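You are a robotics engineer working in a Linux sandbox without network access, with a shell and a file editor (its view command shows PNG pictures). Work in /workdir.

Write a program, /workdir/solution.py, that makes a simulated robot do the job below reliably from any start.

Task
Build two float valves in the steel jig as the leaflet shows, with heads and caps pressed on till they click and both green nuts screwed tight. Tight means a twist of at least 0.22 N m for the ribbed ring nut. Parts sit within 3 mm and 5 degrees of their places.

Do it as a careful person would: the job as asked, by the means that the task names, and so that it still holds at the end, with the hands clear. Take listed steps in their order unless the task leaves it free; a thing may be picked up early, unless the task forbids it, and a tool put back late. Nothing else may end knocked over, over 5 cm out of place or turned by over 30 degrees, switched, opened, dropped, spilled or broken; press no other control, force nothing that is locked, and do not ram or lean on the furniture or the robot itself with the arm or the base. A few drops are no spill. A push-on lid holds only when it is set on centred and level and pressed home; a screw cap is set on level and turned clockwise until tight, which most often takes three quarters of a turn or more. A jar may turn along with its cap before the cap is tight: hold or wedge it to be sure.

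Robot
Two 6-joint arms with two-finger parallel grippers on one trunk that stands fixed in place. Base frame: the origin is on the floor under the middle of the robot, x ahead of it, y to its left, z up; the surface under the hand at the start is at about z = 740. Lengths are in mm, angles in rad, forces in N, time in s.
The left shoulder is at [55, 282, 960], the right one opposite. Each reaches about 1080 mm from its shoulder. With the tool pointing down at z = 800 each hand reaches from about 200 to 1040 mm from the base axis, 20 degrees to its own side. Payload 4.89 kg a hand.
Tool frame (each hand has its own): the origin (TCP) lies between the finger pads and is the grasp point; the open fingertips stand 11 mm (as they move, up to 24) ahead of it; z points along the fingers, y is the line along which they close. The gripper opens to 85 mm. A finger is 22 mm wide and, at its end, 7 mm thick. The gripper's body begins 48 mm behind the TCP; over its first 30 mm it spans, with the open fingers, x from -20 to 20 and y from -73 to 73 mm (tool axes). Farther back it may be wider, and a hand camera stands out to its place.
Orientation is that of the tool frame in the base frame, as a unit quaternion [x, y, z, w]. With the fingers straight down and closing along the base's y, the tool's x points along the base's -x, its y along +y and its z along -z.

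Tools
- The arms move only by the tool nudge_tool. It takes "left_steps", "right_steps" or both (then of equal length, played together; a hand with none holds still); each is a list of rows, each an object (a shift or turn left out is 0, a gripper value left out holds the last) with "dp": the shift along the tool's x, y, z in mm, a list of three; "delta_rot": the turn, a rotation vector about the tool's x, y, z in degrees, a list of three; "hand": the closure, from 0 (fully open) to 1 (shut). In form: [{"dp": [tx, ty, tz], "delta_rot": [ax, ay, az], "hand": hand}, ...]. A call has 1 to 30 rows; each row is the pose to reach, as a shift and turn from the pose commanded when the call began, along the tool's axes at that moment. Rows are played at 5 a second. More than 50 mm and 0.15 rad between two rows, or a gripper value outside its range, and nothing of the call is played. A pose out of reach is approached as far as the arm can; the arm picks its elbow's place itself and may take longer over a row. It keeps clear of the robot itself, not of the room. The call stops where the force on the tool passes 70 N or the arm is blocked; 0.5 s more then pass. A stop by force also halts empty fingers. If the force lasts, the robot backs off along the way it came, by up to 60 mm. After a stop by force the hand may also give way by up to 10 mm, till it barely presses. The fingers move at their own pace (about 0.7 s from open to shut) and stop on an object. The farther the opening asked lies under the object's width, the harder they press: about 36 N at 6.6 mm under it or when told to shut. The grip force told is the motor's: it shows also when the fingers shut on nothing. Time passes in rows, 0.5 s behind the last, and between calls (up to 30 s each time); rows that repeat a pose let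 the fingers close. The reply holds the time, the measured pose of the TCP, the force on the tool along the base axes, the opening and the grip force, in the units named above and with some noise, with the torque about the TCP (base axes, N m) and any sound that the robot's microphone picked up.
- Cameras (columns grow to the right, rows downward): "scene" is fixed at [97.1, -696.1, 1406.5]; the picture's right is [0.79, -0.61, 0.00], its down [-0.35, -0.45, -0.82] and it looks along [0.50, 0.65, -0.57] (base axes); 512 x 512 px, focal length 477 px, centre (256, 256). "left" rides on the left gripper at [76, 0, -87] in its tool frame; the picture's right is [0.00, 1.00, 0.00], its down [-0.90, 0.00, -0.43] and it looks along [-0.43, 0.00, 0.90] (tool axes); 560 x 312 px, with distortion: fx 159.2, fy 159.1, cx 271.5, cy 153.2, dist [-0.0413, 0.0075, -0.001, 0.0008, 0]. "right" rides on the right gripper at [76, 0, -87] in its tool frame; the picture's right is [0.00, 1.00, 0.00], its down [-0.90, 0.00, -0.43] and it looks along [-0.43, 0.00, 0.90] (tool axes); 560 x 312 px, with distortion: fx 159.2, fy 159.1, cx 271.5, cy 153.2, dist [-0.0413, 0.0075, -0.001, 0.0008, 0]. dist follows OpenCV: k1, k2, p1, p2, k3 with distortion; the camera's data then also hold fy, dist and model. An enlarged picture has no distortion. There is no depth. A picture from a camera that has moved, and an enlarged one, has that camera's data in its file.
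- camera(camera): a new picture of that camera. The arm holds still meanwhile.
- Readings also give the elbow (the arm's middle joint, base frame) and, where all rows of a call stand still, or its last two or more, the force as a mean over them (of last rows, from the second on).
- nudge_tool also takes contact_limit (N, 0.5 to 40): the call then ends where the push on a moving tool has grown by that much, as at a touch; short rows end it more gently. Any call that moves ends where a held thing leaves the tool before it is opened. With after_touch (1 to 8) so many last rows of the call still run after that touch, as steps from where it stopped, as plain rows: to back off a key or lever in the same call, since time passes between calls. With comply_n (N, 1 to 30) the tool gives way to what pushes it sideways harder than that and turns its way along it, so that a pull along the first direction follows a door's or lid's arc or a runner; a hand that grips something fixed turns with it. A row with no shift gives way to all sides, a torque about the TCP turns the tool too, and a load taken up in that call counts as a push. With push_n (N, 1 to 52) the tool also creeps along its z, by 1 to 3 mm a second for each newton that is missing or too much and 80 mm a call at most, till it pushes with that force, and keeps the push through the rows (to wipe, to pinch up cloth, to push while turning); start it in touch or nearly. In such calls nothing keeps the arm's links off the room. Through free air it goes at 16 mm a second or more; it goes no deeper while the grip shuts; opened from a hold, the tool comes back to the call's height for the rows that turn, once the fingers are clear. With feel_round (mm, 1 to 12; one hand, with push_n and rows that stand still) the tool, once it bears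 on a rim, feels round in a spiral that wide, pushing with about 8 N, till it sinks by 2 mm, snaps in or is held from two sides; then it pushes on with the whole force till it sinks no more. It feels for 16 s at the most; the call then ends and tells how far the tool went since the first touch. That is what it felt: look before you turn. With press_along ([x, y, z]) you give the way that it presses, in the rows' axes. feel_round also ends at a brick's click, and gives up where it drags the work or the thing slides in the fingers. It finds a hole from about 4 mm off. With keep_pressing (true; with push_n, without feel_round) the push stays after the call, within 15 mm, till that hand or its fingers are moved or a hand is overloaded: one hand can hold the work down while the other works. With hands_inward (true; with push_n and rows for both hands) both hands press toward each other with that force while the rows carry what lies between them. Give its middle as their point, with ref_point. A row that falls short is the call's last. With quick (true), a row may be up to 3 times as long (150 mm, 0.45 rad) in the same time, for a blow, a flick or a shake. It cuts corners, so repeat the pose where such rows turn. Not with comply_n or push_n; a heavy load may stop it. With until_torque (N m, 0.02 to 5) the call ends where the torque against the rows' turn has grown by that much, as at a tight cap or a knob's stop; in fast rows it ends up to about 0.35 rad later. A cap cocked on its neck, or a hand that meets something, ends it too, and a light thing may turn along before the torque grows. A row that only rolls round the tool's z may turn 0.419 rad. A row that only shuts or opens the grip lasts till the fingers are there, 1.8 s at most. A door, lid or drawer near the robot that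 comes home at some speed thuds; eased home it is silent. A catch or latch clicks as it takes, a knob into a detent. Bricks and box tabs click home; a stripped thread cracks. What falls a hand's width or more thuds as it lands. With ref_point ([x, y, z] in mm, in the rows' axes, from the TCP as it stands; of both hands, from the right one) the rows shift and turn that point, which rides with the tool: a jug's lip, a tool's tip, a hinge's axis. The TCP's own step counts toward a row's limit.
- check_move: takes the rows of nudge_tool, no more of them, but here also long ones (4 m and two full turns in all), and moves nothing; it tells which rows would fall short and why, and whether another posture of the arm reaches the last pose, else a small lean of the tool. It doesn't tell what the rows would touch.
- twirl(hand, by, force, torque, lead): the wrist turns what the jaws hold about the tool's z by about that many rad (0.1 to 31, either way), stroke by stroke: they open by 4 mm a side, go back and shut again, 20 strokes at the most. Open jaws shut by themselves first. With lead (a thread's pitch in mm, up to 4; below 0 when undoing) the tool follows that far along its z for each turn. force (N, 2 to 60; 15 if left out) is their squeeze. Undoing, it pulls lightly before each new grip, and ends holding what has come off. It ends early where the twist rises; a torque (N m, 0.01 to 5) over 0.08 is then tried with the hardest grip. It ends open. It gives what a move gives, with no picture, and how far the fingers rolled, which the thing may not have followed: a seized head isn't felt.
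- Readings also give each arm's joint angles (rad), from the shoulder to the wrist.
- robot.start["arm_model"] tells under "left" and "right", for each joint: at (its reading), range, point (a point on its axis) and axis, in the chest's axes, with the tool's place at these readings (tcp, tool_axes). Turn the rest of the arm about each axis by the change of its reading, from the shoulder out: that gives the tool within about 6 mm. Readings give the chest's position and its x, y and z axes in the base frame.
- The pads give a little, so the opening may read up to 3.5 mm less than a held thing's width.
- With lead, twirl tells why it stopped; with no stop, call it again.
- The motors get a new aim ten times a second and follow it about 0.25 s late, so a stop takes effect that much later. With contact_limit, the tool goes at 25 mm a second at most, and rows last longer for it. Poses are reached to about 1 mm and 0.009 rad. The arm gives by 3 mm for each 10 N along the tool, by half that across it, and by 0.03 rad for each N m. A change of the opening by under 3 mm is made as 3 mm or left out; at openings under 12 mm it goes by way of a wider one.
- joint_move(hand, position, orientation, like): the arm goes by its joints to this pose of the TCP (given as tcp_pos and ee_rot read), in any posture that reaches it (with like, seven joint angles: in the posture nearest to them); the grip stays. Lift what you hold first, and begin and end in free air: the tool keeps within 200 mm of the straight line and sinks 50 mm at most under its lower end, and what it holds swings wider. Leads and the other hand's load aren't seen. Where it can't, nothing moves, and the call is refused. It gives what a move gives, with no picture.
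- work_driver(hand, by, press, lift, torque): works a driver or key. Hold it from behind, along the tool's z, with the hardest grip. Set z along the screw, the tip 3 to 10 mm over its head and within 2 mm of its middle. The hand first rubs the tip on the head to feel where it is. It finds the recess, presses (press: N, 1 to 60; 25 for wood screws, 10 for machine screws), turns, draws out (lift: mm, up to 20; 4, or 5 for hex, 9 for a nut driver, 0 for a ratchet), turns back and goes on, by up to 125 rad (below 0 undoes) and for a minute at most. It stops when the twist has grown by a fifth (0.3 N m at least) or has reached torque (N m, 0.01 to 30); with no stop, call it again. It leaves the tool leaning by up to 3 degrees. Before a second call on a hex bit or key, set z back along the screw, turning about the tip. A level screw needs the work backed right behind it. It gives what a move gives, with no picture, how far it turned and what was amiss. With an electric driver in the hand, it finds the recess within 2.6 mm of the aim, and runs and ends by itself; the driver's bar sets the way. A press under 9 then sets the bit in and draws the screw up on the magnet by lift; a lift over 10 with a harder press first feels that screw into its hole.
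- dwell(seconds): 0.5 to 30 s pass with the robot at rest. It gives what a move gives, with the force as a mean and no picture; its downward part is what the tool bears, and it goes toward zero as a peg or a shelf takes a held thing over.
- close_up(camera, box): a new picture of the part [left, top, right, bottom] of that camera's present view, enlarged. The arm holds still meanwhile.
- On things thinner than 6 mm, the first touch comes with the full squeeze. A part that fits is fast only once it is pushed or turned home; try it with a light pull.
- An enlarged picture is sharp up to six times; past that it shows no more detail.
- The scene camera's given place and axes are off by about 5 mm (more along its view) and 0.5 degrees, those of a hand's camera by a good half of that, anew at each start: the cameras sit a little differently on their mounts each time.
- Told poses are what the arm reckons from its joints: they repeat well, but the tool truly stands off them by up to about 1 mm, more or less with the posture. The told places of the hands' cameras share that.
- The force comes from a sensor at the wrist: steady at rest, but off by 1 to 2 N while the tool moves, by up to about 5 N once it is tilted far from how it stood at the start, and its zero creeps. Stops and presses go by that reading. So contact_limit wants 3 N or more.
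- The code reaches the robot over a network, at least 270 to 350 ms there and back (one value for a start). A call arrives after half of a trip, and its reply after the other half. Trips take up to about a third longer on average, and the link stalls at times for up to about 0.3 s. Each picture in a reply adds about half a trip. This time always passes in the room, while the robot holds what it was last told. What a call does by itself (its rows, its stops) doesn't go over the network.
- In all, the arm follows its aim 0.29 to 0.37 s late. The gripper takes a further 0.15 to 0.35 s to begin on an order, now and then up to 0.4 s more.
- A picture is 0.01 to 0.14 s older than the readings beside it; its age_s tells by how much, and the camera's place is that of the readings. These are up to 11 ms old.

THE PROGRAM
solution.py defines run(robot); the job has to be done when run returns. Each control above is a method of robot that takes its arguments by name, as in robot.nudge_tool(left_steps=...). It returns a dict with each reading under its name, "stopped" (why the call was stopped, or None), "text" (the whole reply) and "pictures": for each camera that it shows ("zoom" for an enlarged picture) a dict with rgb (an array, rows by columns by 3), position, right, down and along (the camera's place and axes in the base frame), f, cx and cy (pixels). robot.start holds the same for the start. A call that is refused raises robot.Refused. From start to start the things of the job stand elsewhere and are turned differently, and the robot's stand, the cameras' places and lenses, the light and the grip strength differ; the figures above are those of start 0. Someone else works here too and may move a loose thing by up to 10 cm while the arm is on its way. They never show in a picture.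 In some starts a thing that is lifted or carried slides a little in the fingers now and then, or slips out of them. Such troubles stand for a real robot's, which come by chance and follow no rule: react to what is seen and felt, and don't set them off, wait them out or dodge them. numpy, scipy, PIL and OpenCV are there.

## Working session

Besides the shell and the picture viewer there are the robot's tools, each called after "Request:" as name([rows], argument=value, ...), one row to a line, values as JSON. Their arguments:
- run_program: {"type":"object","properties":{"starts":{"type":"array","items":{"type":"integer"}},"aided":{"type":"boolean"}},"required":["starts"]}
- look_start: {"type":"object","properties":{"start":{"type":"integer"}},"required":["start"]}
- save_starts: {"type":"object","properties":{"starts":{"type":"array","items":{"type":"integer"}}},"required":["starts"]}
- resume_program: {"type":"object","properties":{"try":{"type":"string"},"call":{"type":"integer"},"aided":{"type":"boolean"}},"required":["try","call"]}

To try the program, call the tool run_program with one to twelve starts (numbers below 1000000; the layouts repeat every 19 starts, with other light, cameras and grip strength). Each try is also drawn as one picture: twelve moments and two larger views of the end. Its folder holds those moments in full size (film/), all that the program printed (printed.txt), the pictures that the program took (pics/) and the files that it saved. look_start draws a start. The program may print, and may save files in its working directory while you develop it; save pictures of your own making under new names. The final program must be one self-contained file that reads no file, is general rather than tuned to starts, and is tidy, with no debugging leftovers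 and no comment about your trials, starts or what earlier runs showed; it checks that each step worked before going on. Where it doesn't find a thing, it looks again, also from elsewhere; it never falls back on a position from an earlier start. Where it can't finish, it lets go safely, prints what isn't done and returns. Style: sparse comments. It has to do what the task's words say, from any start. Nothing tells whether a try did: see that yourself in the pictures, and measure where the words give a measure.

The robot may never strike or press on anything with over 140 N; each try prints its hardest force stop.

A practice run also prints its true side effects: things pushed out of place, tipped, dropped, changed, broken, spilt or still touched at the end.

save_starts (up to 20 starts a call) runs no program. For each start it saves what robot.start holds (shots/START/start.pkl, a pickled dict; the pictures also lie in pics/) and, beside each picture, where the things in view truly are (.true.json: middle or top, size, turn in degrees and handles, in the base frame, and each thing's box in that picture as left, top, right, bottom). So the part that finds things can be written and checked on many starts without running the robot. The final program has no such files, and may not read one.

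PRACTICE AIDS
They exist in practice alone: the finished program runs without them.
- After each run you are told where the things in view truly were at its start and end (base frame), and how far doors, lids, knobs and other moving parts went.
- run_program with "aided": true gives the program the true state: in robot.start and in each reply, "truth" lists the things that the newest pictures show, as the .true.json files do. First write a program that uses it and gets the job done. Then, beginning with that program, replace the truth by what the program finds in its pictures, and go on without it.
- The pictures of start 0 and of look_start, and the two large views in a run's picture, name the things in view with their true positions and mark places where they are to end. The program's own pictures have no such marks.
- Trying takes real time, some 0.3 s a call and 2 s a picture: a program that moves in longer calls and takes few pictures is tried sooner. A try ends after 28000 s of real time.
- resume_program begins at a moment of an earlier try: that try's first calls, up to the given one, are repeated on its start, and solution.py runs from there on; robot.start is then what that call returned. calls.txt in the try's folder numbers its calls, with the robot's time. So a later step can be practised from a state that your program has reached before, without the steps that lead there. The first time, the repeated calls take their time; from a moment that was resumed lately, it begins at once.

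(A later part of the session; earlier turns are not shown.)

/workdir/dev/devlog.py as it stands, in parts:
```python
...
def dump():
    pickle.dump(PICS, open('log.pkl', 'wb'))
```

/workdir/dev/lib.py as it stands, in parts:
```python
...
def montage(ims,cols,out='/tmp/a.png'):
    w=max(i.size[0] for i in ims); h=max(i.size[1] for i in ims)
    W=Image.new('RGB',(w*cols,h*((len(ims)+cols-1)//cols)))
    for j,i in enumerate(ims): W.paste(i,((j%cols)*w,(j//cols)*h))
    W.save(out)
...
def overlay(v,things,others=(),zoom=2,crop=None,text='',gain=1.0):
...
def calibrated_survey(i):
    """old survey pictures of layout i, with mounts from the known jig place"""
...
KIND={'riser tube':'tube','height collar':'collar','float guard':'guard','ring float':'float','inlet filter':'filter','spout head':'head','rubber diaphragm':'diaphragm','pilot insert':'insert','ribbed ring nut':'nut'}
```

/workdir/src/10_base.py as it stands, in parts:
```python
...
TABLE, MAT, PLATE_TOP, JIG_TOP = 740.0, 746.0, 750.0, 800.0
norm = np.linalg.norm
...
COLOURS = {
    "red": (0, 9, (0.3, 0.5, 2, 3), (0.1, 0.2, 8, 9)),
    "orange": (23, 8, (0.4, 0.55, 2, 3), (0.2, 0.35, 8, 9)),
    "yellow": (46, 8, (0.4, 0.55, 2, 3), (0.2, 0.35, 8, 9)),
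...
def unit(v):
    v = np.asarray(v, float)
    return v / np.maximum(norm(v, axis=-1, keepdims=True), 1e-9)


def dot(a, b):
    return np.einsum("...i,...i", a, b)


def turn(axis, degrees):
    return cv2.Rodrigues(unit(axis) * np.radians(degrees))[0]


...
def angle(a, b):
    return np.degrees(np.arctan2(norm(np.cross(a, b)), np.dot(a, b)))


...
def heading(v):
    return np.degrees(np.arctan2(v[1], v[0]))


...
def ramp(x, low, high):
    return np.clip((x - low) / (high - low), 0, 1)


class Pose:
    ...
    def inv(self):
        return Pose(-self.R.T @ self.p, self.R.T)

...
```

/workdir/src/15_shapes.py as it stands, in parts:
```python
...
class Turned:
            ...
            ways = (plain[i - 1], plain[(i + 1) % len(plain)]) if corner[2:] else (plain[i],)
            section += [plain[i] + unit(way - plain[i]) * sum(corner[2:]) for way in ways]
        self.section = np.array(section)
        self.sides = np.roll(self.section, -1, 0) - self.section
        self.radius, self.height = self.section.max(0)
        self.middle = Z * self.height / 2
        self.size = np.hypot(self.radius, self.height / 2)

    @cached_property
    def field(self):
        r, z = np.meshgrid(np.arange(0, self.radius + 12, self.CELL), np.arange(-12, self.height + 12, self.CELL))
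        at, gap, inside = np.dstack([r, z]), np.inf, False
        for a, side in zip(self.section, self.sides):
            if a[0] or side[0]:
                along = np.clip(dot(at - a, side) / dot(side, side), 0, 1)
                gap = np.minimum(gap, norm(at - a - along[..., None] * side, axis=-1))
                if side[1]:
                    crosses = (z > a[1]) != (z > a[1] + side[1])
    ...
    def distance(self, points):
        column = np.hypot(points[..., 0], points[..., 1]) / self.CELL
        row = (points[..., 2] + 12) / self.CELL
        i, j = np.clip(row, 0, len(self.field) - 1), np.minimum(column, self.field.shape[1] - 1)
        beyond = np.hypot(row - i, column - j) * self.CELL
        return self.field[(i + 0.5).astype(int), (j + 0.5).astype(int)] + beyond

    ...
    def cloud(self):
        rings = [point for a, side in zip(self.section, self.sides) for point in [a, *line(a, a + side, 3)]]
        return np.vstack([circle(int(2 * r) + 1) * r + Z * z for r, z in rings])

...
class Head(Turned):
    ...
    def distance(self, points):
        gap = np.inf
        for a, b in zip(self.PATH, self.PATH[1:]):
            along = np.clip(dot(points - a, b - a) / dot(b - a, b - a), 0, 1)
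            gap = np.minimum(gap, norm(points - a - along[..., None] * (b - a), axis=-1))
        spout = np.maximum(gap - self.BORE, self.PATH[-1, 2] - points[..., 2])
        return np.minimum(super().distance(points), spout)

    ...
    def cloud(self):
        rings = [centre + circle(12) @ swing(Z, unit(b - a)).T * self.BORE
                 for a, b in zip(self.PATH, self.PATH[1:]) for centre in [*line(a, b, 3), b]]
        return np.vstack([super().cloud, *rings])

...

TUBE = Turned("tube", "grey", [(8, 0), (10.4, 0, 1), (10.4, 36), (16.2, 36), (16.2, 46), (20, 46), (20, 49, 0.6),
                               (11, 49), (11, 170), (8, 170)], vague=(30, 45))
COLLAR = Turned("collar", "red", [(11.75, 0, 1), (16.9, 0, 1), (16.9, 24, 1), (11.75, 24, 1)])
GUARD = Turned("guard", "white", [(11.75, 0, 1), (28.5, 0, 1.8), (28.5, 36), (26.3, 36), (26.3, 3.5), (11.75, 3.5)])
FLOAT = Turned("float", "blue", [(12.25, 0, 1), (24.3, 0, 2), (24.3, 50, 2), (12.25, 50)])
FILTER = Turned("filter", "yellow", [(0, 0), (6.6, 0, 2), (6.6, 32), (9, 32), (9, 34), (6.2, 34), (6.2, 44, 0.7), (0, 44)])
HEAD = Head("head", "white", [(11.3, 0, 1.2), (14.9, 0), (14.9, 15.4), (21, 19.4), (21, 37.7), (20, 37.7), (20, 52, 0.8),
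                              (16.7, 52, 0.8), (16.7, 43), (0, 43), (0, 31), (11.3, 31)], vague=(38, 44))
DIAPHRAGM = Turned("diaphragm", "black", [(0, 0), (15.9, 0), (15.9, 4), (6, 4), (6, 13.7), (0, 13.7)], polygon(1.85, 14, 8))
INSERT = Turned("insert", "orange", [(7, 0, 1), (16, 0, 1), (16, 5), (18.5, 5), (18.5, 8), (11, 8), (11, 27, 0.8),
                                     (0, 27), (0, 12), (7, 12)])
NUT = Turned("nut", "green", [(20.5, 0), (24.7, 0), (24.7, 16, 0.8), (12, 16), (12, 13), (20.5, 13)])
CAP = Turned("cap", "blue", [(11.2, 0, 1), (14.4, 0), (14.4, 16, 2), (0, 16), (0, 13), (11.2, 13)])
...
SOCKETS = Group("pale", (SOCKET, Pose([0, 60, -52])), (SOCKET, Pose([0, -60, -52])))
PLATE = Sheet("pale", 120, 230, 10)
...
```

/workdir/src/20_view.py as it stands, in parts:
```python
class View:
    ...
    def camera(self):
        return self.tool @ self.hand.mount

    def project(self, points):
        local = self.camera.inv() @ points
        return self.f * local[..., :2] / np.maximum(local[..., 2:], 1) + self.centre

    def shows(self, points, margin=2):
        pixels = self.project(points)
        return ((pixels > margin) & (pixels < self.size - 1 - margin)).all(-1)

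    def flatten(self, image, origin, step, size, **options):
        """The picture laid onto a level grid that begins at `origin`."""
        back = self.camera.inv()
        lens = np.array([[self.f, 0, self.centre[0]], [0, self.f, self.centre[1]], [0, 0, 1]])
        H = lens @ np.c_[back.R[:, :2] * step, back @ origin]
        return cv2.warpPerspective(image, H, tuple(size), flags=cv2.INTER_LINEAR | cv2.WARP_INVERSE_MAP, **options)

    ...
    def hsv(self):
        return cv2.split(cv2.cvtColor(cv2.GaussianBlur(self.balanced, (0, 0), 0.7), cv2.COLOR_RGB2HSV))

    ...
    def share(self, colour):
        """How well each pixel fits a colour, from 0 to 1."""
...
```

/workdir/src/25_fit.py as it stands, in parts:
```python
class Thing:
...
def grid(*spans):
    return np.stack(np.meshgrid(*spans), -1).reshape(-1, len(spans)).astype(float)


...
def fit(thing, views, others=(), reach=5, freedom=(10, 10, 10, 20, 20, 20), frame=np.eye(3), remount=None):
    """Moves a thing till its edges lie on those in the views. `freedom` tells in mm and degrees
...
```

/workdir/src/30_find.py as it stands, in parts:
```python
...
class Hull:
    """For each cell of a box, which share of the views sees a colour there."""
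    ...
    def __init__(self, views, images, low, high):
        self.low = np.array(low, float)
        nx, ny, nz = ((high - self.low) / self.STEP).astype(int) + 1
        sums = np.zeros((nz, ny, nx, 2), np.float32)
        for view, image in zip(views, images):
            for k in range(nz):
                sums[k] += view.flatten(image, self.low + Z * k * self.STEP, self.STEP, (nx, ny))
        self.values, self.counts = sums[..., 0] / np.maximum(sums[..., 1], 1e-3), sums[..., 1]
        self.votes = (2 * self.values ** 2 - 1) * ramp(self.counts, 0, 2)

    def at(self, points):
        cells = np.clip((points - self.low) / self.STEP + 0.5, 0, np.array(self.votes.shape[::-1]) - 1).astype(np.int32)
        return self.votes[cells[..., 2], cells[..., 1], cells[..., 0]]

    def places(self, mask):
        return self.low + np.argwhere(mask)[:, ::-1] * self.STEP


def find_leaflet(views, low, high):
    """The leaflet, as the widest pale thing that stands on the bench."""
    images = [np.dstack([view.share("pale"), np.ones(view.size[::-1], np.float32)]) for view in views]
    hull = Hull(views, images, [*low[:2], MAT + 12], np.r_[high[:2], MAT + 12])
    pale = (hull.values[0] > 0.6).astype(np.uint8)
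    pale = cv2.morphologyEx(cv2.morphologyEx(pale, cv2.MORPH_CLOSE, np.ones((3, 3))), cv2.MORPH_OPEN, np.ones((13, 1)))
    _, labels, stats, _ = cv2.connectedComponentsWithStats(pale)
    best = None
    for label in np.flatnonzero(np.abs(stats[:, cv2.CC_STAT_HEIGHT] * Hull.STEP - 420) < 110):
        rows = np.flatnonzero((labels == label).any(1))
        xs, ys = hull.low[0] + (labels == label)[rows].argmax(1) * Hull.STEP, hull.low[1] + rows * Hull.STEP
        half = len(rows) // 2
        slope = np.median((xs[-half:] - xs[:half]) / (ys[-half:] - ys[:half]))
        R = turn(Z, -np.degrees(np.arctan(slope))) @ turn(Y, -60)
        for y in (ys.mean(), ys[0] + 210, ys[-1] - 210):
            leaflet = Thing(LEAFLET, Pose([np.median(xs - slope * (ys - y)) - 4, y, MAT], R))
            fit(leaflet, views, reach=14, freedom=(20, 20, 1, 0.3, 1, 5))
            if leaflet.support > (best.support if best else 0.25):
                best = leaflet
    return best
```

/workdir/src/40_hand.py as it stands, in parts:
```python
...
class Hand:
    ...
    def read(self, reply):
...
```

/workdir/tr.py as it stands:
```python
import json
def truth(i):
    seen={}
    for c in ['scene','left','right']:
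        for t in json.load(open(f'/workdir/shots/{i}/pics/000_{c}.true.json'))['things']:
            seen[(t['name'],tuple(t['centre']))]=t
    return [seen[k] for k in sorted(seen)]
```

```bash
cd /workdir && cat >> src/30_find.py <<'E'


def spread(points, count):
    """Indices of so many points that lie far from each other."""
    chosen, gaps = [0], np.inf
    while len(chosen) < min(count, len(points)):
        gaps = np.minimum(gaps, norm(points - points[chosen[-1]], axis=1))
        chosen.append(gaps.argmax())
    return chosen


@lru_cache(maxsize=None)
def probes(shape):
    """Points just inside a shape and round it, from its middle, and the way out at the latter."""
    low, high = shape.cloud.min(0) - 7, shape.cloud.max(0) + 7
    points = grid(*(np.arange(a, b, 1.3) for a, b in zip(low, high)))
    gaps = shape.distance(points)
    inside, outside = points[(gaps < -0.6) & (gaps > -3)], points[np.abs(gaps - 6) < 0.6]
    normals = unit(np.stack([shape.distance(outside + d) - shape.distance(outside - d) for d in np.eye(3)], -1))
    outward = dot(normals[:, :2], unit(outside[:, :2])) > -0.1
    outside, normals = outside[outward], normals[outward]
    chosen = spread(outside, 70)
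    return inside[spread(inside, 60)] - shape.middle, outside[chosen] - shape.middle, normals[chosen]


def guesses(shape, hull, seeds, floors, rng):
    """Resting poses that fill the hull and leave its surroundings empty, best first."""
    inside, outside, normals = probes(shape)
    tilts = np.radians([0] * 8 + [180] * 4 + [20, 45, 60, 120, 160] * 4 + [90] * 16)
    count = len(seeds) * len(tilts)
    angles = np.c_[rng.uniform(-np.pi, np.pi, count), np.tile(tilts, len(seeds)), rng.uniform(-np.pi, np.pi, count)]
    R = Rotation.from_euler("ZYZ", angles).as_matrix()
    along = rng.uniform(-0.4, 0.4, (count, 1)) * shape.height * R[:, :2, 2]
    places = np.c_[np.repeat(seeds[:, :2], len(tilts), 0) + along, np.full(count, MAT)]
    for scale in (1, 1, 0.7, 0.7, 0.5, 0.35, 0.25, 0.15):
        noise = rng.normal(0, scale, (len(R), 10, 6)) * (np.arange(10) > 0)[:, None]
        noise *= rng.random((len(R), 10, 1)) < np.r_[[0.8] * 3, [0.5] * 3]
        twist = noise[..., 3:] * [7 / shape.size, 7 / shape.size, 0.7]
        R = R[:, None] @ Rotation.from_rotvec(twist.reshape(-1, 3)).as_matrix().reshape(-1, 10, 3, 3)
        places = places[:, None] + noise[..., :3] * [6, 6, 2] + R[..., 2] * [1, 1, 0] * noise[..., :1] * shape.height / 8
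        places[..., 2] = np.clip(places[..., 2], *floors)
        back = R.swapaxes(-1, -2).astype(np.float32)
        body = inside.astype(np.float32) @ back
        middles = places - Z * (body[..., 2:].min(-2) - 1.5)
        weights = 1 - (R[..., 2, :] @ normals.T) ** 2
        around = dot(hull.at(outside.astype(np.float32) @ back + middles[..., None, :]), weights) / weights.sum(-1)
        scores = (hull.at(body + middles[..., None, :]).mean(-1) - around) / 2
        order = np.argsort(-scores.max(1))[:max(150, int(0.7 * len(R)))]
        R, places, middles, scores = (x[order, scores.argmax(1)[order]] for x in (R, places, middles, scores))
    found = []
    for turned, middle, score in zip(R, middles, scores):
        thing = Thing(shape, Pose(middle - turned @ shape.middle, turned))
        thing.filling = score
        if score > 0.15 and not any(alike(thing, other) for other in found):
            found.append(thing)
    return found


def alike(a, b):
    turned = a.shape is HEAD and angle(a.pose.R[:, 0], b.pose.R[:, 0]) > 45
    leans = angle(a.pose.axis, b.pose.axis) > np.degrees(12 / a.shape.size)
    return norm(a.middle - b.middle) < 0.8 * a.shape.radius and not leans and not turned


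def views_of_thing(thing, views, count=5):
    """The views that show most of a thing, from directions that differ."""
    seen = np.array([view.shows(thing.cloud[::23], 5).mean() for view in views])
    good = [view for view, part in zip(views, seen) if part > 0.6 * seen.max()]
    good.sort(key=lambda view: norm(view.camera.p - thing.middle))
    good = good[:count + 2]
    return [good[i] for i in spread(np.array([view.camera.p for view in good]), count)] if good else []


def overlap(a, b):
    return norm(a.middle - b.middle) < a.shape.size + b.shape.size and (
        norm(a.middle - b.middle) < 0.7 * max(a.shape.radius, b.shape.radius) or (a.distance(b.cloud) < -0.8).mean() > 0.02)


def find_parts(wanted, views, low, high, fixed):
    """Looks for so many loose parts of each shape in a box; `fixed` things are no such parts."""
    rng, found = np.random.default_rng(0), []
    free = [1 - view.covered(fixed) for view in views]
    for colour in {shape.colour for shape in wanted}:
        shapes = [shape for shape in wanted if shape.colour == colour]
        images = [np.dstack([view.share(colour) * mask, mask]) for view, mask in zip(views, free)]
        top = low[2] + 30 + 2 * max(shape.size for shape in shapes)
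        hull = Hull(views, images, low, np.r_[high[:2], top])
        plan = (hull.votes[2:9].max(0) > 0.1).astype(np.float32)
        for shape in shapes:
            near, wide = (cv2.blur(plan, (n, n)) for n in (3, int(shape.radius * 1.3) | 1))
            points = hull.places(((near > 0.85) & (wide < 0.9))[None])
            if not len(points):
                continue
            seeds = points[np.unique(points // max(shape.radius, 15), axis=0, return_index=True)[1]]
            things = guesses(shape, hull, seeds, (TABLE, MAT + 12), rng)
            for thing in things[:6 + 4 * wanted[shape]]:
                thing.guess = thing.pose
                found.append(fit(thing, views_of_thing(thing, views), reach=5, freedom=(10, 10, 5, 20, 20, 30)))
    return found
E
python - <<'E'
p='/workdir/src/20_view.py'
s=open(p).read()
s=s.replace('''    @cached_property
    def balanced''','''    def covered(self, things):
        """1 at the pixels that show one of these convex things."""
        mask = np.zeros(self.size[::-1], np.float32)
        for thing in things:
            ahead = thing.cloud[(self.camera.inv() @ thing.cloud)[:, 2] > 20]
            if len(ahead):
                cv2.fillConvexPoly(mask, cv2.convexHull(self.project(ahead).round().astype(np.int32)), 1)
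        return cv2.dilate(mask, np.ones((5, 5)))

    @cached_property
    def balanced''')
open(p,'w').write(s)
p='/workdir/src/15_shapes.py'
s=open(p).read()
s=s.replace('"tube", "grey"','"tube", "pale"').replace('"guard", "white"','"guard", "pale"').replace('"head", "white"','"head", "pale"')
s+='''PARTS = TUBE, COLLAR, GUARD, FLOAT, FILTER, HEAD, DIAPHRAGM, INSERT, NUT, CAP
'''
open(p,'w').write(s)
E
cat > dev/t_find.py <<'E'
exec(open('/workdir/dev/lib.py').read())
def scene(i):
    jig,V=calibrated_survey(i)
    low,high=jig.p*[1,1,0]+[-220,-640,740],jig.p+[400,640,0]
    leaf=find_leaflet(V,low,high)
    fixed=[leaf,Thing(PLATE,jig@Pose([-60,0,-50])),Thing(SOCKETS,jig)]
    return V,low,high,fixed
def centre(t): return t.middle+(7*t.pose.R[:,0] if t.shape is HEAD else 0)
def match(t,T):
    c=[x for x in T if KIND[x['name']]==t.shape.name]
    if not c: return None
    x=min(c,key=lambda x:norm(np.array(x['centre'])-centre(t))); return x,norm(np.array(x['centre'])-centre(t)),abs(x['tilt']-t.tilt)
if __name__=='__main__' and len(sys.argv)>1:
    i=int(sys.argv[1]); V,low,high,fixed=scene(i); T=truth(i)
    t0=time.time(); F=find_parts({s:2 for s in PARTS},V,low,high,fixed); print(time.time()-t0)
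    for s in PARTS:
        out=[]
        for t in sorted([t for t in F if t.shape is s],key=lambda t:-t.support)[:7]:
            m=match(t,T)
            out.append(f"{'*' if m and m[1]<4 and m[2]<6 else ''}{t.support:.2f}/{t.filling:.2f}({t.middle[0]:.0f},{t.middle[1]:.0f},t{t.tilt:.0f})")
        print(s.name,*out)
E
python dev/t_find.py 2; python dev/t_find.py 3
```

```text
21.842822313308716
tube *0.70/0.45(750,-242,t0) *0.67/0.44(892,341,t94) 0.30/0.43(633,-567,t96) 0.27/0.43(681,-563,t90) 0.27/0.44(591,-566,t89) 0.25/0.39(570,-565,t106) 0.25/0.41(606,-565,t80)
collar *0.60/0.84(656,221,t2) 0.60/0.89(603,-314,t177) *0.59/0.89(603,-314,t2) 0.59/0.84(656,221,t177) 0.45/0.73(603,-312,t26) 0.45/0.72(656,222,t171) 0.43/0.67(603,-313,t68)
guard *0.75/0.69(718,238,t1) *0.73/0.74(718,-312,t1) *0.71/0.61(718,238,t1) *0.66/0.64(718,-312,t1) 0.55/0.63(718,238,t177) 0.55/0.54(718,238,t179) 0.53/0.75(718,-312,t179)
float *0.72/0.75(718,150,t0) *0.68/0.76(735,-422,t1) 0.67/0.75(718,150,t180) 0.63/0.75(735,-422,t179) 0.40/0.64(718,149,t171) 0.40/0.62(718,149,t87) 0.32/0.64(718,149,t91)
filter *0.64/0.87(571,158,t1) *0.63/0.76(571,158,t1) 0.55/0.52(460,-336,t96) 0.43/0.48(574,161,t20) 0.43/0.74(571,163,t30) 0.41/0.82(571,159,t180) 0.37/0.52(565,163,t34)
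head 0.77/0.75(630,-387,t1) 0.69/0.73(630,-387,t1) 0.68/0.63(645,356,t90) 0.65/0.74(630,-387,t1) 0.64/0.70(630,-387,t1) 0.64/0.67(630,-387,t1) 0.62/0.73(630,-387,t1)
diaphragm 0.61/0.48(521,343,t175) 0.58/0.41(491,-223,t167) 0.55/0.40(522,339,t35) 0.51/0.43(524,345,t31) 0.51/0.43(516,343,t38) 0.48/0.48(525,340,t52) 0.45/0.47(492,-226,t20)
insert *0.69/0.83(545,266,t1) *0.65/0.78(577,-392,t2) *0.59/0.75(577,-391,t4) 0.49/0.73(545,266,t30) 0.46/0.71(547,266,t27) 0.40/0.74(546,267,t110) 0.39/0.75(548,264,t81)
nut 0.68/0.88(630,-230,t2) 0.66/0.65(630,-230,t9) 0.62/0.57(630,-230,t6) 0.55/0.49(630,-230,t15) 0.49/0.52(630,-230,t35) 0.37/0.82(630,-230,t175) 0.37/0.47(629,-227,t133)
cap 0.76/0.83(545,-346,t2) 0.73/0.86(545,204,t1) 0.63/0.86(545,204,t174) 0.62/0.84(545,-347,t173)
23.339767456054688
tube *0.66/0.46(718,323,t0) 0.41/0.36(620,-397,t20) 0.30/0.35(733,-564,t103) 0.28/0.38(597,-568,t83) 0.28/0.36(591,-572,t92) 0.27/0.37(626,-564,t98) 0.26/0.36(614,-566,t91)
collar *0.62/0.88(630,240,t2) 0.61/0.88(630,240,t177) *0.61/0.88(630,-310,t3) 0.60/0.86(630,-310,t177) 0.57/0.73(630,240,t174) 0.43/0.65(630,238,t100) 0.43/0.77(630,-312,t33)
guard *0.78/0.80(751,-305,t1) *0.72/0.68(718,238,t2) *0.66/0.75(718,238,t2) 0.60/0.77(751,-305,t179) 0.55/0.73(718,238,t178) 0.54/0.64(751,-304,t6) 0.54/0.72(751,-305,t176)
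float *0.74/0.75(739,154,t0) *0.73/0.76(718,-400,t1) 0.69/0.75(739,154,t179) 0.68/0.75(718,-400,t180) 0.45/0.64(718,-397,t10) 0.37/0.62(739,154,t93) 0.35/0.63(739,151,t163)
filter *0.67/0.85(531,-431,t2) *0.64/0.85(543,115,t1) 0.51/0.86(532,-429,t178) 0.45/0.79(532,-430,t175) 0.42/0.54(538,114,t23) 0.41/0.61(543,120,t31) 0.38/0.59(544,112,t21)
head 0.79/0.73(630,-387,t1) 0.74/0.65(630,-387,t1) 0.74/0.68(630,-387,t1) 0.69/0.76(630,-387,t1) 0.68/0.73(630,-387,t1) 0.68/0.67(630,-387,t1) 0.68/0.72(630,-387,t1)
diaphragm 0.68/0.53(532,-202,t172) 0.68/0.46(531,-202,t170) 0.55/0.43(534,-198,t32) 0.53/0.51(533,-204,t20) 0.50/0.45(528,-201,t28) 0.50/0.52(535,-199,t35) 0.48/0.44(532,-206,t120)
insert *0.66/0.82(544,266,t1) 0.53/0.71(544,266,t15) 0.52/0.76(546,266,t13) 0.46/0.72(547,263,t22) 0.43/0.70(545,265,t154) 0.40/0.71(547,266,t70) 0.39/0.69(544,268,t76)
nut 0.70/0.88(630,-230,t1) *0.67/0.73(649,345,t3) 0.58/0.67(630,-230,t11) 0.53/0.48(630,-230,t29) 0.47/0.84(630,-230,t178) 0.44/0.68(649,345,t178) 0.42/0.57(648,344,t150)
cap 0.75/0.85(545,-346,t1) 0.73/0.84(544,204,t1) 0.64/0.85(545,204,t177) 0.62/0.84(545,-346,t172)
```

```bash
cd /workdir && python - <<'E'
p='/workdir/src/30_find.py'
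s=open(p).read()
a=s.index('    found = []\n    for turned, middle, score'); b=s.index('def views_of_thing')
s=s[:a]+'''    spots = []
    for turned, middle, score in zip(R, middles, scores):
        thing = Thing(shape, Pose(middle - turned @ shape.middle, turned))
        thing.filling = score
        spot = next((spot for spot in spots if norm(spot[0].middle - middle) < 0.7 * shape.size), None)
        if score > 0.15 and spot is None:
            spots.append([thing])
        elif score > 0.15 and len(spot) < 3 and not any(alike(thing, other) for other in spot):
            spot.append(thing)
    return spots


def alike(a, b):
    turned = a.shape is HEAD and angle(a.pose.R[:, 0], b.pose.R[:, 0]) > 45
    return not turned and 90 - abs(90 - angle(a.pose.axis, b.pose.axis)) < np.degrees(12 / a.shape.size)


def flipped(thing):
    return Thing(thing.shape, thing.pose.turned(turn(thing.pose.R[:, 0], 180), thing.middle))


def stood_up(thing, floor):
    return Thing(thing.shape, Pose([*thing.middle[:2], floor], turn(Z, heading(thing.pose.R[:, 0]))))


def merit(thing):
    """How far a fitted pose is to be believed; things mostly stand the right way up."""
    return thing.support + 0.06 * (thing.tilt < 28) - 0.05 * max(TABLE - 2 - thing.cloud[:, 2].min(), 0)


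def best_fit(things, views, others=(), reach=5):
    """The best of some guesses at a thing's pose, each way up."""
    def fitted(thing):
        return fit(thing, views, others, reach, freedom=(10, 10, 5, 20, 20, 30))
    best = max(map(fitted, things), key=merit)
    return max(best, fitted(flipped(best)), key=merit) if best.support > 0.3 else best


'''+s[b:]
a=s.index('            things = guesses(')
s=s[:a]+'''            for spot in guesses(shape, hull, seeds, (TABLE, MAT + 12), rng)[:3 + wanted[shape]]:
                if min(thing.tilt for thing in spot) > 10 and max(thing.tilt for thing in spot) > 150:
                    spot.append(stood_up(spot[0], MAT))
                found.append(best_fit(spot, views_of_thing(spot[0], views)))
                found[-1].filling = spot[0].filling
    return found
'''
open(p,'w').write(s)
E
cat > /tmp/s.py <<'E'
__name__='x'
exec(open('/workdir/dev/t_find.py').read())
i=3; V,low,high,fixed=scene(i)
free=[1-v.covered(fixed) for v in V]
ims=[]
for colour,z in (('pale',755),('pale',770),('orange',755),('black',752)):
    h=Hull(V,[np.dstack([v.share(colour)*m,m]) for v,m in zip(V,free)],[*low[:2],z],np.r_[high[:2],z])
    ims.append(Image.fromarray(((h.votes[0].T[::-1,::-1]+1)*127).astype(np.uint8)).resize((854,414)))
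montage(ims,2)
E
python /tmp/s.py;  python dev/t_find.py 3
```

```text
20.44708561897278
tube *0.66/0.44(718,323,t0) 0.39/0.39(673,-562,t106) 0.30/0.37(581,-558,t47) 0.24/0.34(748,-569,t98) 0.22/0.36(608,93,t21)
collar *0.62/0.87(630,240,t2) *0.60/0.87(630,-310,t3)
guard *0.74/0.79(751,-305,t1) *0.72/0.75(718,238,t2) 0.29/0.57(619,113,t15)
float *0.74/0.77(739,154,t0) *0.73/0.78(718,-400,t1)
filter *0.67/0.88(531,-431,t2) *0.65/0.87(543,115,t1) 0.28/0.37(542,126,t74) 0.25/0.36(543,111,t95) 0.22/0.44(529,-441,t78)
head 0.79/0.75(630,-387,t0) *0.79/0.62(619,112,t90)
diaphragm *0.62/0.54(533,-201,t16) 0.55/0.47(528,-198,t37) 0.50/0.52(533,-203,t26) 0.36/0.33(603,-599,t92) 0.22/0.40(478,304,t8)
insert 0.36/0.82(544,264,t110) *0.31/0.69(545,-284,t2)
nut 0.70/0.89(630,-230,t2) *0.67/0.72(649,345,t2)
cap 0.75/0.84(545,-346,t2) 0.73/0.85(545,204,t1)
```

View /tmp/a.png

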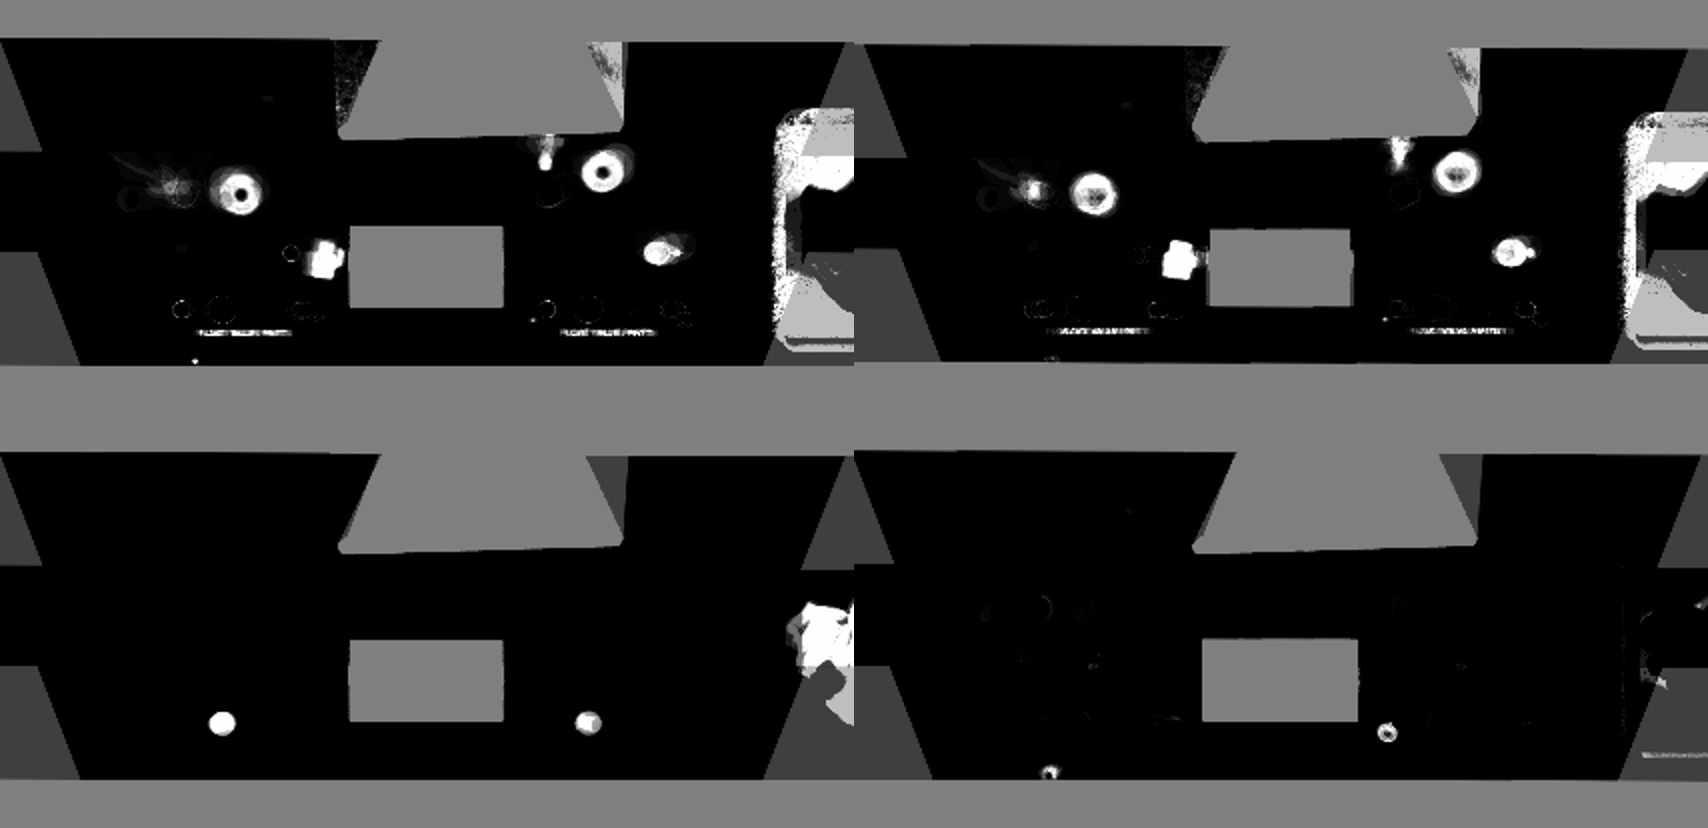

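```bash
cd /workdir && python - <<'E'
p='/workdir/src/30_find.py'
s=open(p).read()
s=s.replace('''        for view, image in zip(views, images):
            for k in range(nz):
                sums[k] += view.flatten(image, self.low + Z * k * self.STEP, self.STEP, (nx, ny))
''','''        for view, image in zip(views, images):
            for k in range(nz):
                origin = self.low + Z * k * self.STEP
                corners = (view.footprint(origin[2]) - origin[:2]) / self.STEP
                (i, j), (m, n) = (np.clip(end, 0, (nx, ny)).astype(int) for end in (corners.min(0), corners.max(0) + 1))
                if m > i and n > j:
                    sums[k, j:n, i:m] += view.flatten(image, origin + [i * self.STEP, j * self.STEP, 0], self.STEP, (m - i, n - j))
''')
s=s.replace('''def find_parts(wanted, views, low, high, fixed):
    """Looks for so many loose parts of each shape in a box; `fixed` things are no such parts."""
    rng, found = np.random.default_rng(0), []
    free = [1 - view.covered(fixed) for view in views]
''','''def evidence(view, colour, fixed, leaflet):
    """Where a view shows a loose thing of that colour, and where it could tell."""
    share, known = view.share(colour), 1 - view.covered(fixed)
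    if leaflet:
        value = view.hsv[2]
        darker = ramp(value / cv2.dilate(value, np.ones((41, 41))), 0.8, 0.68) * (colour == "pale")
        share = share * np.where(view.covered([leaflet]), darker, 1)
    return np.dstack([share * known, known]).astype(np.float32)


def find_parts(wanted, views, low, high, fixed, leaflet):
    """Looks for so many loose parts of each shape in a box; `fixed` things are no such parts."""
    rng, found = np.random.default_rng(0), []
''').replace('''[np.dstack([view.share(colour) * mask, mask]) for view, mask in zip(views, free)]''','''[evidence(view, colour, fixed if colour == "pale" else [], leaflet) for view in views]''')
s=s.replace('''                if min(thing.tilt for thing in spot) > 10 and max(thing.tilt for thing in spot) > 150:
                    spot.append(stood_up(spot[0], MAT))
''','''                if shape is not TUBE and min(thing.tilt for thing in spot) > 6:
                    spot.append(stood_up(spot[0], MAT))
''')
open(p,'w').write(s)
p='/workdir/src/20_view.py'
s=open(p).read()
s=s.replace('''    def flatten(''','''    def footprint(self, z):
        """Where the picture's corners lie on a level plane."""
        camera = self.camera
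        rays = np.c_[(np.array([[0, 0], [0, 1], [1, 0], [1, 1]]) * self.size - self.centre) / self.f, np.ones(4)] @ camera.R.T
        return camera.p[:2] + rays[:, :2] * (camera.p[2] - z) / np.maximum(-rays[:, 2:], 0.01)

    def flatten(''')
open(p,'w').write(s)
p='/workdir/dev/t_find.py'
s=open(p).read()
s=s.replace("fixed=[leaf,","fixed=[").replace("return V,low,high,fixed","return V,low,high,fixed,leaf").replace("V,low,high,fixed=scene","V,low,high,fixed,leaf=scene").replace("V,low,high,fixed); print","V,low,high,fixed,leaf); print")
open(p,'w').write(s)
E
python -m cProfile -s tottime dev/t_find.py 3 | head -28 | cut -c1-200
cat > /tmp/s.py <<'E'
__name__='x'
exec(open('/workdir/dev/t_find.py').read())
i=3; V,low,high,fixed,leaf=scene(i)
t=Thing(INSERT,Pose([545,-284,746])); W=views_of_thing(t,V)
ims=[overlay(v,[t],zoom=3,crop=300,text=v.hand.side) for v in W]
for v in V[4:7]:
    ims.append(Image.fromarray(v.rgb).crop((260,0,560,312))); ims.append(Image.fromarray((evidence(v,'pale',fixed,leaf)[...,0]*255).astype(np.uint8)).crop((260,0,560,312)))
montage(ims,6)
E
python /tmp/s.py
```

```text
19.043437480926514
tube *0.66/0.46(718,323,t0) 0.35/0.37(620,-379,t21) 0.30/0.36(730,-571,t87) 0.29/0.38(593,-566,t86) 0.20/0.36(603,99,t6)
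collar *0.62/0.89(630,240,t3) *0.60/0.88(631,-310,t3)
guard *0.78/0.79(751,-305,t1) *0.72/0.75(718,238,t2) 0.30/0.56(618,112,t7) 0.25/0.48(629,-394,t5)
float *0.74/0.75(739,154,t0) *0.73/0.77(718,-400,t1)
filter *0.67/0.89(531,-431,t2) *0.66/0.87(543,115,t1) 0.23/0.18(515,-426,t8) 0.22/0.35(531,113,t6) 0.22/0.36(551,128,t4)
head *0.78/0.62(619,112,t90) 0.71/0.75(630,-387,t1)
diaphragm *0.65/0.53(532,-201,t10) 0.59/0.44(529,-201,t21) 0.56/0.42(468,308,t11) 0.50/0.49(535,-198,t45) 0.32/0.32(613,-604,t4)
insert *0.68/0.82(545,266,t1)
nut 0.71/0.89(630,-230,t1) *0.67/0.71(649,345,t3)
cap 0.75/0.83(545,-346,t2) 0.73/0.84(544,204,t1)
         7211436 function calls (7181529 primitive calls) in 20.114 seconds

   Ordered by: internal time

   ncalls  tottime  percall  cumtime  percall filename:lineno(function)
      160    2.664    0.017    4.265    0.027 <string>:652(at)
       10    2.555    0.256    7.732    0.773 <string>:705(guesses)
    31178    1.505    0.000    1.505    0.000 _methods.py:98(_clip)
    84462    1.027    0.000    1.027    0.000 {method 'reduce' of 'numpy.ufunc' objects}
     4743    0.828    0.000    3.215    0.001 <string>:455(nearest)
     3220    0.805    0.000    0.805    0.000 {warpPerspective}
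   138624    0.577    0.000    0.675    0.000 <string>:95(__matmul__)
     2896    0.543    0.000    0.830    0.000 <string>:171(distance)
     2994    0.516    0.000    1.589    0.001 <string>:504(match)
    36242    0.507    0.000    0.692    0.000 _index_tricks_impl.py:344(__getitem__)
     1413    0.494    0.000    2.180    0.002 <string>:183(edges)
     1589    0.431    0.000    0.677    0.000 <string>:254(distance)
```

View /tmp/a.png

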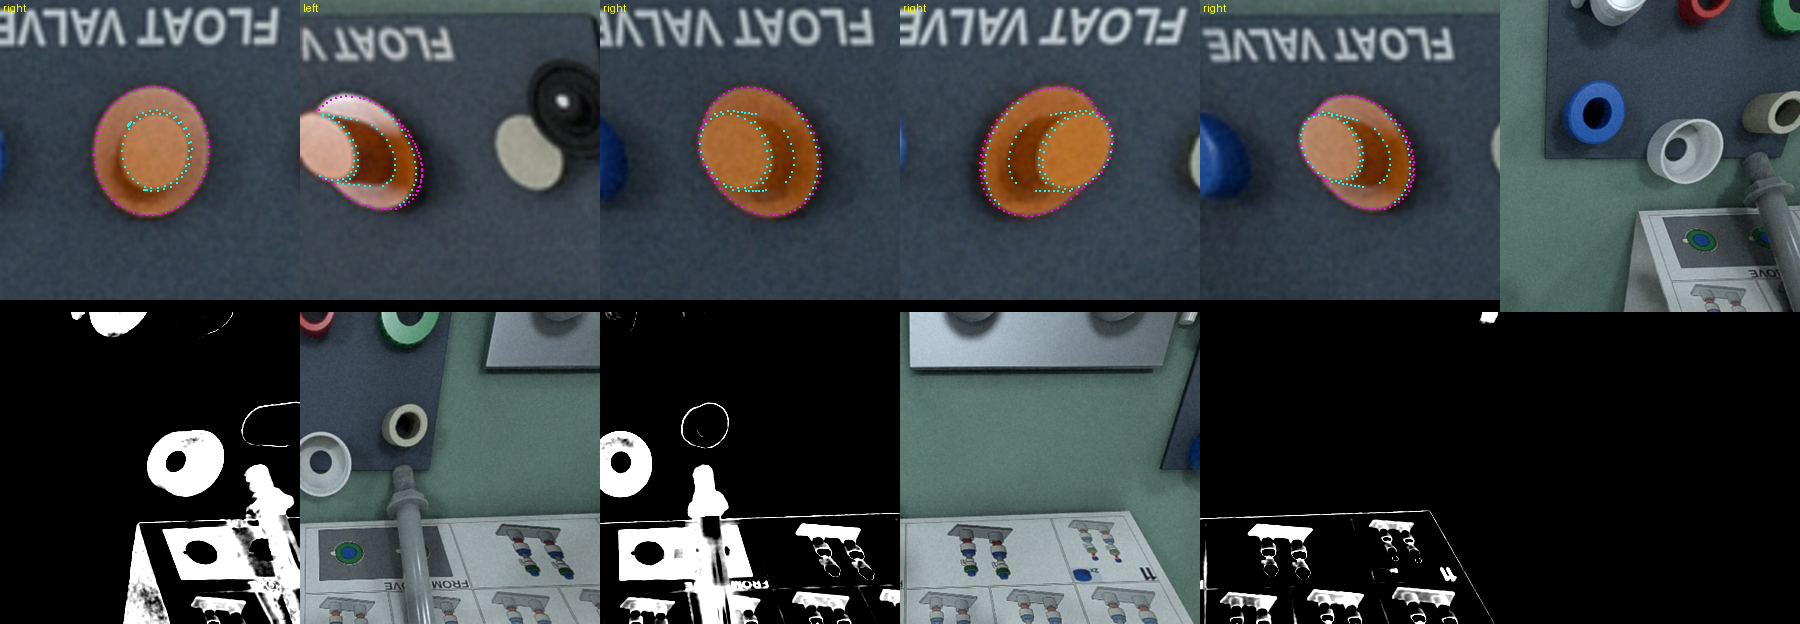

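```bash
cd /workdir && python - <<'E'
p='/workdir/src/30_find.py'
s=open(p).read()
a=s.index('        self.values, self.counts ='); b=s.index('    def places')
s=s[:a]+'''        self.values, self.known = sums[..., 0] / np.maximum(sums[..., 1], 1e-3), ramp(sums[..., 1], 0, 2)
        self.votes = (2 * self.values ** 2 - 1) * self.known
        self.votes[[0, -1]] *= nz == 1

    def vote(self, points, weights):
        """The mean vote of the known cells at these points, from -1 to 1."""
        cells = 0
        for k, count in zip((2, 1, 0), self.votes.shape):
            cell = (points[..., k] - np.float32(self.low[k] - self.STEP / 2)) / np.float32(self.STEP)
            cells = cells * count + np.clip(cell, 0, count - 1, out=cell).astype(np.int32)
        return dot(self.votes.take(cells), weights) / dot(0.85 * self.known.take(cells) + 0.15, weights)

'''.replace("        self.votes[[0, -1]] *= nz == 1\n","")+s[b:]
a=s.index('def guesses'); b=s.index('def alike')
s=s[:a]+'''def guesses(shape, hull, seeds, floors, rng):
    """Resting poses that fill the hull and leave its surroundings empty, grouped by place, best first."""
    inside, outside, normals = (x.astype(np.float32) for x in probes(shape))
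    tilts = np.radians([0] * 6 + [180] * 2 + [20, 45, 60, 120, 160] * 4 + [90] * 16)
    angles = rng.uniform(-np.pi, np.pi, (len(seeds), len(tilts), 3))
    angles[..., 1] = tilts
    R = Rotation.from_euler("ZYZ", angles.reshape(-1, 3)).as_matrix().reshape(len(seeds), -1, 3, 3)
    along = rng.uniform(-0.45, 0.45, R.shape[:2] + (1,)) * shape.height * R[..., 2]
    places = (seeds[:, None] + along) * [1, 1, 0] + MAT * Z
    for scale in (1, 1, 0.8, 0.6, 0.6, 0.4, 0.3, 0.2, 0.15):
        noise = rng.normal(0, scale, (10, *R.shape[:2], 7))
        noise *= rng.random(noise.shape[:3] + (1,)) < [0.8, 0.8, 0.8, 0.6, 0.5, 0.5, 0.5]
        noise[0] = 0
        twist = noise[..., 4:] * [8 / shape.size, 8 / shape.size, 0.7]
        R = R @ Rotation.from_rotvec(twist.reshape(-1, 3)).as_matrix().reshape(twist.shape + (3,))
        places = places + noise[..., :3] * [6, 6, 2] + R[..., 2] * [1, 1, 0] * noise[..., 3:4] * shape.height / 8
        places[..., 2] = np.clip(places[..., 2], *floors)
        back = R.swapaxes(-1, -2).astype(np.float32)
        body = inside @ back
        middles = (places - Z * (body[..., 2:].min(-2) - 1.5)).astype(np.float32)
        filled = hull.vote(body + middles[..., None, :], np.ones(len(inside)))
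        scores = (filled - hull.vote(outside @ back + middles[..., None, :], 1 - (back[..., 2] @ normals.T) ** 2)) / 2
        tops = scores.max(0)
        rows = np.argsort(-tops.max(1))[:max(25, int(0.8 * len(tops))), None]
        columns = np.argsort(-tops, 1)[rows[:, 0], :max(8, int(0.75 * tops.shape[1]))]
        R, places, middles, scores = (x[scores.argmax(0)[rows, columns], rows, columns] for x in (R, places, middles, scores))
    spots = []
    for index in zip(*np.unravel_index(np.argsort(-scores, None)[:(scores > 0.15).sum()], scores.shape)):
        thing = Thing(shape, Pose(middles[index] - R[index] @ shape.middle, R[index]))
        thing.filling = scores[index]
        spot = next((spot for spot in spots if norm(spot[0].middle - thing.middle) < 12 + 0.5 * shape.size), None)
        if spot is None:
            spots.append([thing])
        elif len(spot) < 3 and not any(alike(thing, other) for other in spot):
            spot.append(thing)
    return spots


'''+s[b:]
a=s.index('def evidence'); b=s.index('def find_parts')
s=s[:a]+'''def evidence(view, colour, fixed):
    """Where a view shows a loose thing of that colour, and where it could tell."""
    known = 1 - view.covered([thing for thing in fixed if thing.shape.colour == colour])
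    return np.dstack([view.share(colour) * known, known])


'''+s[b:]
s=s.replace('fixed if colour == "pale" else [], leaflet)','fixed)').replace('low, high, fixed, leaflet)','low, high, fixed)')
s=s.replace('''images = [np.dstack([view.share("pale"), np.ones(view.size[::-1], np.float32)]) for view in views]
    hull = Hull(views, images,''','''hull = Hull(views, [evidence(view, "pale", []) for view in views],''')
open(p,'w').write(s)
p='/workdir/src/10_base.py'
s=open(p).read()
s=s.replace('"orange": (23, 8, (0.4, 0.55, 2, 3)','"orange": (22, 8, (0.24, 0.38, 2, 3)').replace('"red": (0, 9, (0.3, 0.5, 2, 3)','"red": (-1, 7, (0.22, 0.38, 2, 3)')
open(p,'w').write(s)
p='/workdir/dev/t_find.py'
s=open(p).read()
s=s.replace("fixed=[","fixed=[leaf,").replace("V,low,high,fixed,leaf); print","V,low,high,fixed); print")
open(p,'w').write(s)
E
python dev/t_find.py 3
```

```text
17.166465759277344
tube *0.68/0.42(718,323,t0) 0.39/0.52(905,-326,t102) 0.34/0.44(800,-211,t23) 0.29/0.42(791,-211,t10) 0.28/0.44(602,-565,t100)
collar *0.62/0.90(630,240,t2) *0.60/0.88(630,-310,t3)
guard *0.78/0.79(751,-305,t1) *0.71/0.75(718,238,t2) 0.34/0.47(633,-393,t84) 0.29/0.51(854,-314,t93) 0.29/0.60(620,113,t3)
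float *0.74/0.75(739,154,t0) *0.73/0.77(718,-400,t1) 0.19/0.24(545,-347,t3) 0.16/0.24(545,207,t2)
filter *0.64/0.89(543,115,t1) *0.62/0.86(532,-430,t2)
head *0.79/0.63(619,112,t90) 0.71/0.76(630,-387,t1) 0.36/0.45(721,323,t9) 0.35/0.44(795,-219,t2) 0.17/0.47(855,-318,t2)
diaphragm 0.61/0.51(533,-202,t19) 0.55/0.40(470,303,t34) 0.37/0.39(502,-596,t99) 0.32/0.48(607,-606,t11)
insert *0.70/0.82(545,266,t1) *0.58/0.76(545,-284,t2) 0.42/0.43(629,-609,t134) 0.33/0.43(575,-657,t4) 0.33/0.37(705,-610,t8)
nut 0.71/0.88(630,-230,t1) *0.68/0.72(649,345,t3)
cap 0.76/0.84(545,-346,t2) 0.73/0.85(544,204,t1) 0.36/0.43(728,154,t23) 0.29/0.46(707,-402,t17) 0.28/0.46(728,-383,t1)
```

```bash
cd /workdir && python - <<'E'
p='/workdir/src/30_find.py'
s=open(p).read()
s=s.replace('''def merit(thing):''','''def leaning(tube, leaflet):
    """The poses in which a tube rests its top on the leaflet, from about the same foot."""
    foot = np.r_[tube.pose.p[:2], MAT + 4]
    gap = (leaflet.pose.inv() @ foot)[2] - 10
    if not 5 < gap < TUBE.height - 5 or leaflet.distance(foot) > gap + 15:
        return []
    R = turn(Y, 90 + np.degrees(np.arcsin(gap / TUBE.height)))
    return [Thing(TUBE, Pose(foot, leaflet.pose.R @ turn(Z, aside) @ R)) for aside in range(-60, 61, 10)]


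def merit(thing):''')
a=s.index('def find_parts')
s=s[:a]+'''def find_parts(wanted, views, low, high, fixed):
    """Looks for so many loose parts of each shape in a box; `fixed` things, the leaflet first, are no such parts."""
    rng, rated = np.random.default_rng(0), []
    for colour in sorted({shape.colour for shape in wanted}):
        shapes = [shape for shape in wanted if shape.colour == colour]
        top = low[2] + 30 + 2 * max(shape.size for shape in shapes)
        hull = Hull(views, [evidence(view, colour, fixed) for view in views], low, np.r_[high[:2], top])
        plan = (hull.votes[2:12].max(0) > 0).astype(np.float32)
        for shape in shapes:
            near, wide = (cv2.blur(plan, (n, n)) for n in (3, int(shape.radius * 1.3) | 1))
            points = hull.places(((near > 0.6) & (wide < 0.9))[None])
            seeds = points[np.unique(points // max(shape.radius, 15), axis=0, return_index=True)[1]]
            spots = guesses(shape, hull, seeds, (low[2], low[2] + 18), rng) if len(seeds) else []
            for spot in spots[:4 + wanted[shape]]:
                first, filling = spot[0], spot[0].filling
                if shape is TUBE:
                    spot += leaning(first, fixed[0])
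                elif min(thing.tilt for thing in spot) > 6:
                    spot.append(stood_up(first, low[2] + 6))
                thing = best_fit(spot, views_of_thing(first, views), reach=9 if shape is TUBE else 5)
                thing.filling = filling
                if thing.support > 0.4:
                    rated.append((merit(thing) + 0.4 * filling, thing))
    found = []
    for rating, thing in sorted(rated, key=lambda pair: -pair[0]):
        spare = sum(other.shape is thing.shape for other in found) >= wanted[thing.shape]
        if rating > 0.6 and not spare and not any(overlap(thing, other) for other in found + fixed):
            found.append(thing)
    find_parts.rated = rated
    return found
'''
open(p,'w').write(s)
E
cat > dev/t_findall.py <<'E'
import sys; args=sys.argv[1:]; __name__='x'
exec(open('/workdir/dev/t_find.py').read())
for i in map(int,args):
    V,low,high,fixed,leaf=scene(i); T=truth(i)
    t0=time.time(); F=find_parts({s:2 for s in PARTS},V,low,high,fixed); out=[]
    for x in T:
        c=[t for t in F if t.shape.name==KIND[x['name']]]
        t=min(c,key=lambda t:norm(centre(t)-x['centre'])) if c else None
        if t is None or norm(centre(t)-x['centre'])>15: out.append(f"MISS {KIND[x['name']]} {x['centre']} t{x['tilt']}")
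        elif norm(centre(t)-x['centre'])>4 or abs(t.tilt-x['tilt'])>8: out.append(f"{t.shape.name} d{norm(centre(t)-x['centre']):.0f} t{t.tilt:.0f}/{x['tilt']} s{t.support:.2f}")
    for s in PARTS:
        n=sum(t.shape is s for t in F)
        if n!=2: out.append(f"{n} {s.name}")
    R=find_parts.rated
    lo=min((r,t.shape.name) for r,t in R if t in F); hi=max([(r,t.shape.name) for r,t in R if t not in F and not any(overlap(t,o) for o in F)]+[(0,'')])
    print(i,'%.0fs'%(time.time()-t0),'low %.2f %s'%lo,'false %.2f %s'%hi,'|','; '.join(out),[(t.shape.name,round(t.tilt)) for t in F if t.tilt>30 and t.shape in(HEAD,NUT,CAP)],flush=True)
    pickle.dump([(t.shape.name,t.pose.p,t.pose.R) for t in F],open(f'/workdir/dev/found_{i}.pkl','wb'))
E
export OMP_NUM_THREADS=1 OPENBLAS_NUM_THREADS=1; (python dev/t_findall.py 0 1 2 3 4 5 6 7 8 9 > /tmp/o1 2>&1 &) ; python dev/t_findall.py 10 11 12 13 14 15 16 17 18 > /tmp/o2 2>&1; sleep 25; cat /tmp/o1 /tmp/o2
```

```text
Traceback (most recent call last):
  File "/workdir/dev/t_findall.py", line 5, in <module>
    t0=time.time(); F=find_parts({s:2 for s in PARTS},V,low,high,fixed); out=[]
                      ~~~~~~~~~~^^^^^^^^^^^^^^^^^^^^^^^^^^^^^^^^^^^^^^^
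  File "<string>", line 828, in find_parts
  File "<string>", line 828, in <genexpr>
  File "<string>", line 793, in overlap
AttributeError: 'Sheet' object has no attribute 'radius'
Traceback (most recent call last):
  File "/workdir/dev/t_findall.py", line 5, in <module>
    t0=time.time(); F=find_parts({s:2 for s in PARTS},V,low,high,fixed); out=[]
                      ~~~~~~~~~~^^^^^^^^^^^^^^^^^^^^^^^^^^^^^^^^^^^^^^^
  File "<string>", line 828, in find_parts
  File "<string>", line 828, in <genexpr>
  File "<string>", line 793, in overlap
AttributeError: 'Sheet' object has no attribute 'radius'
```

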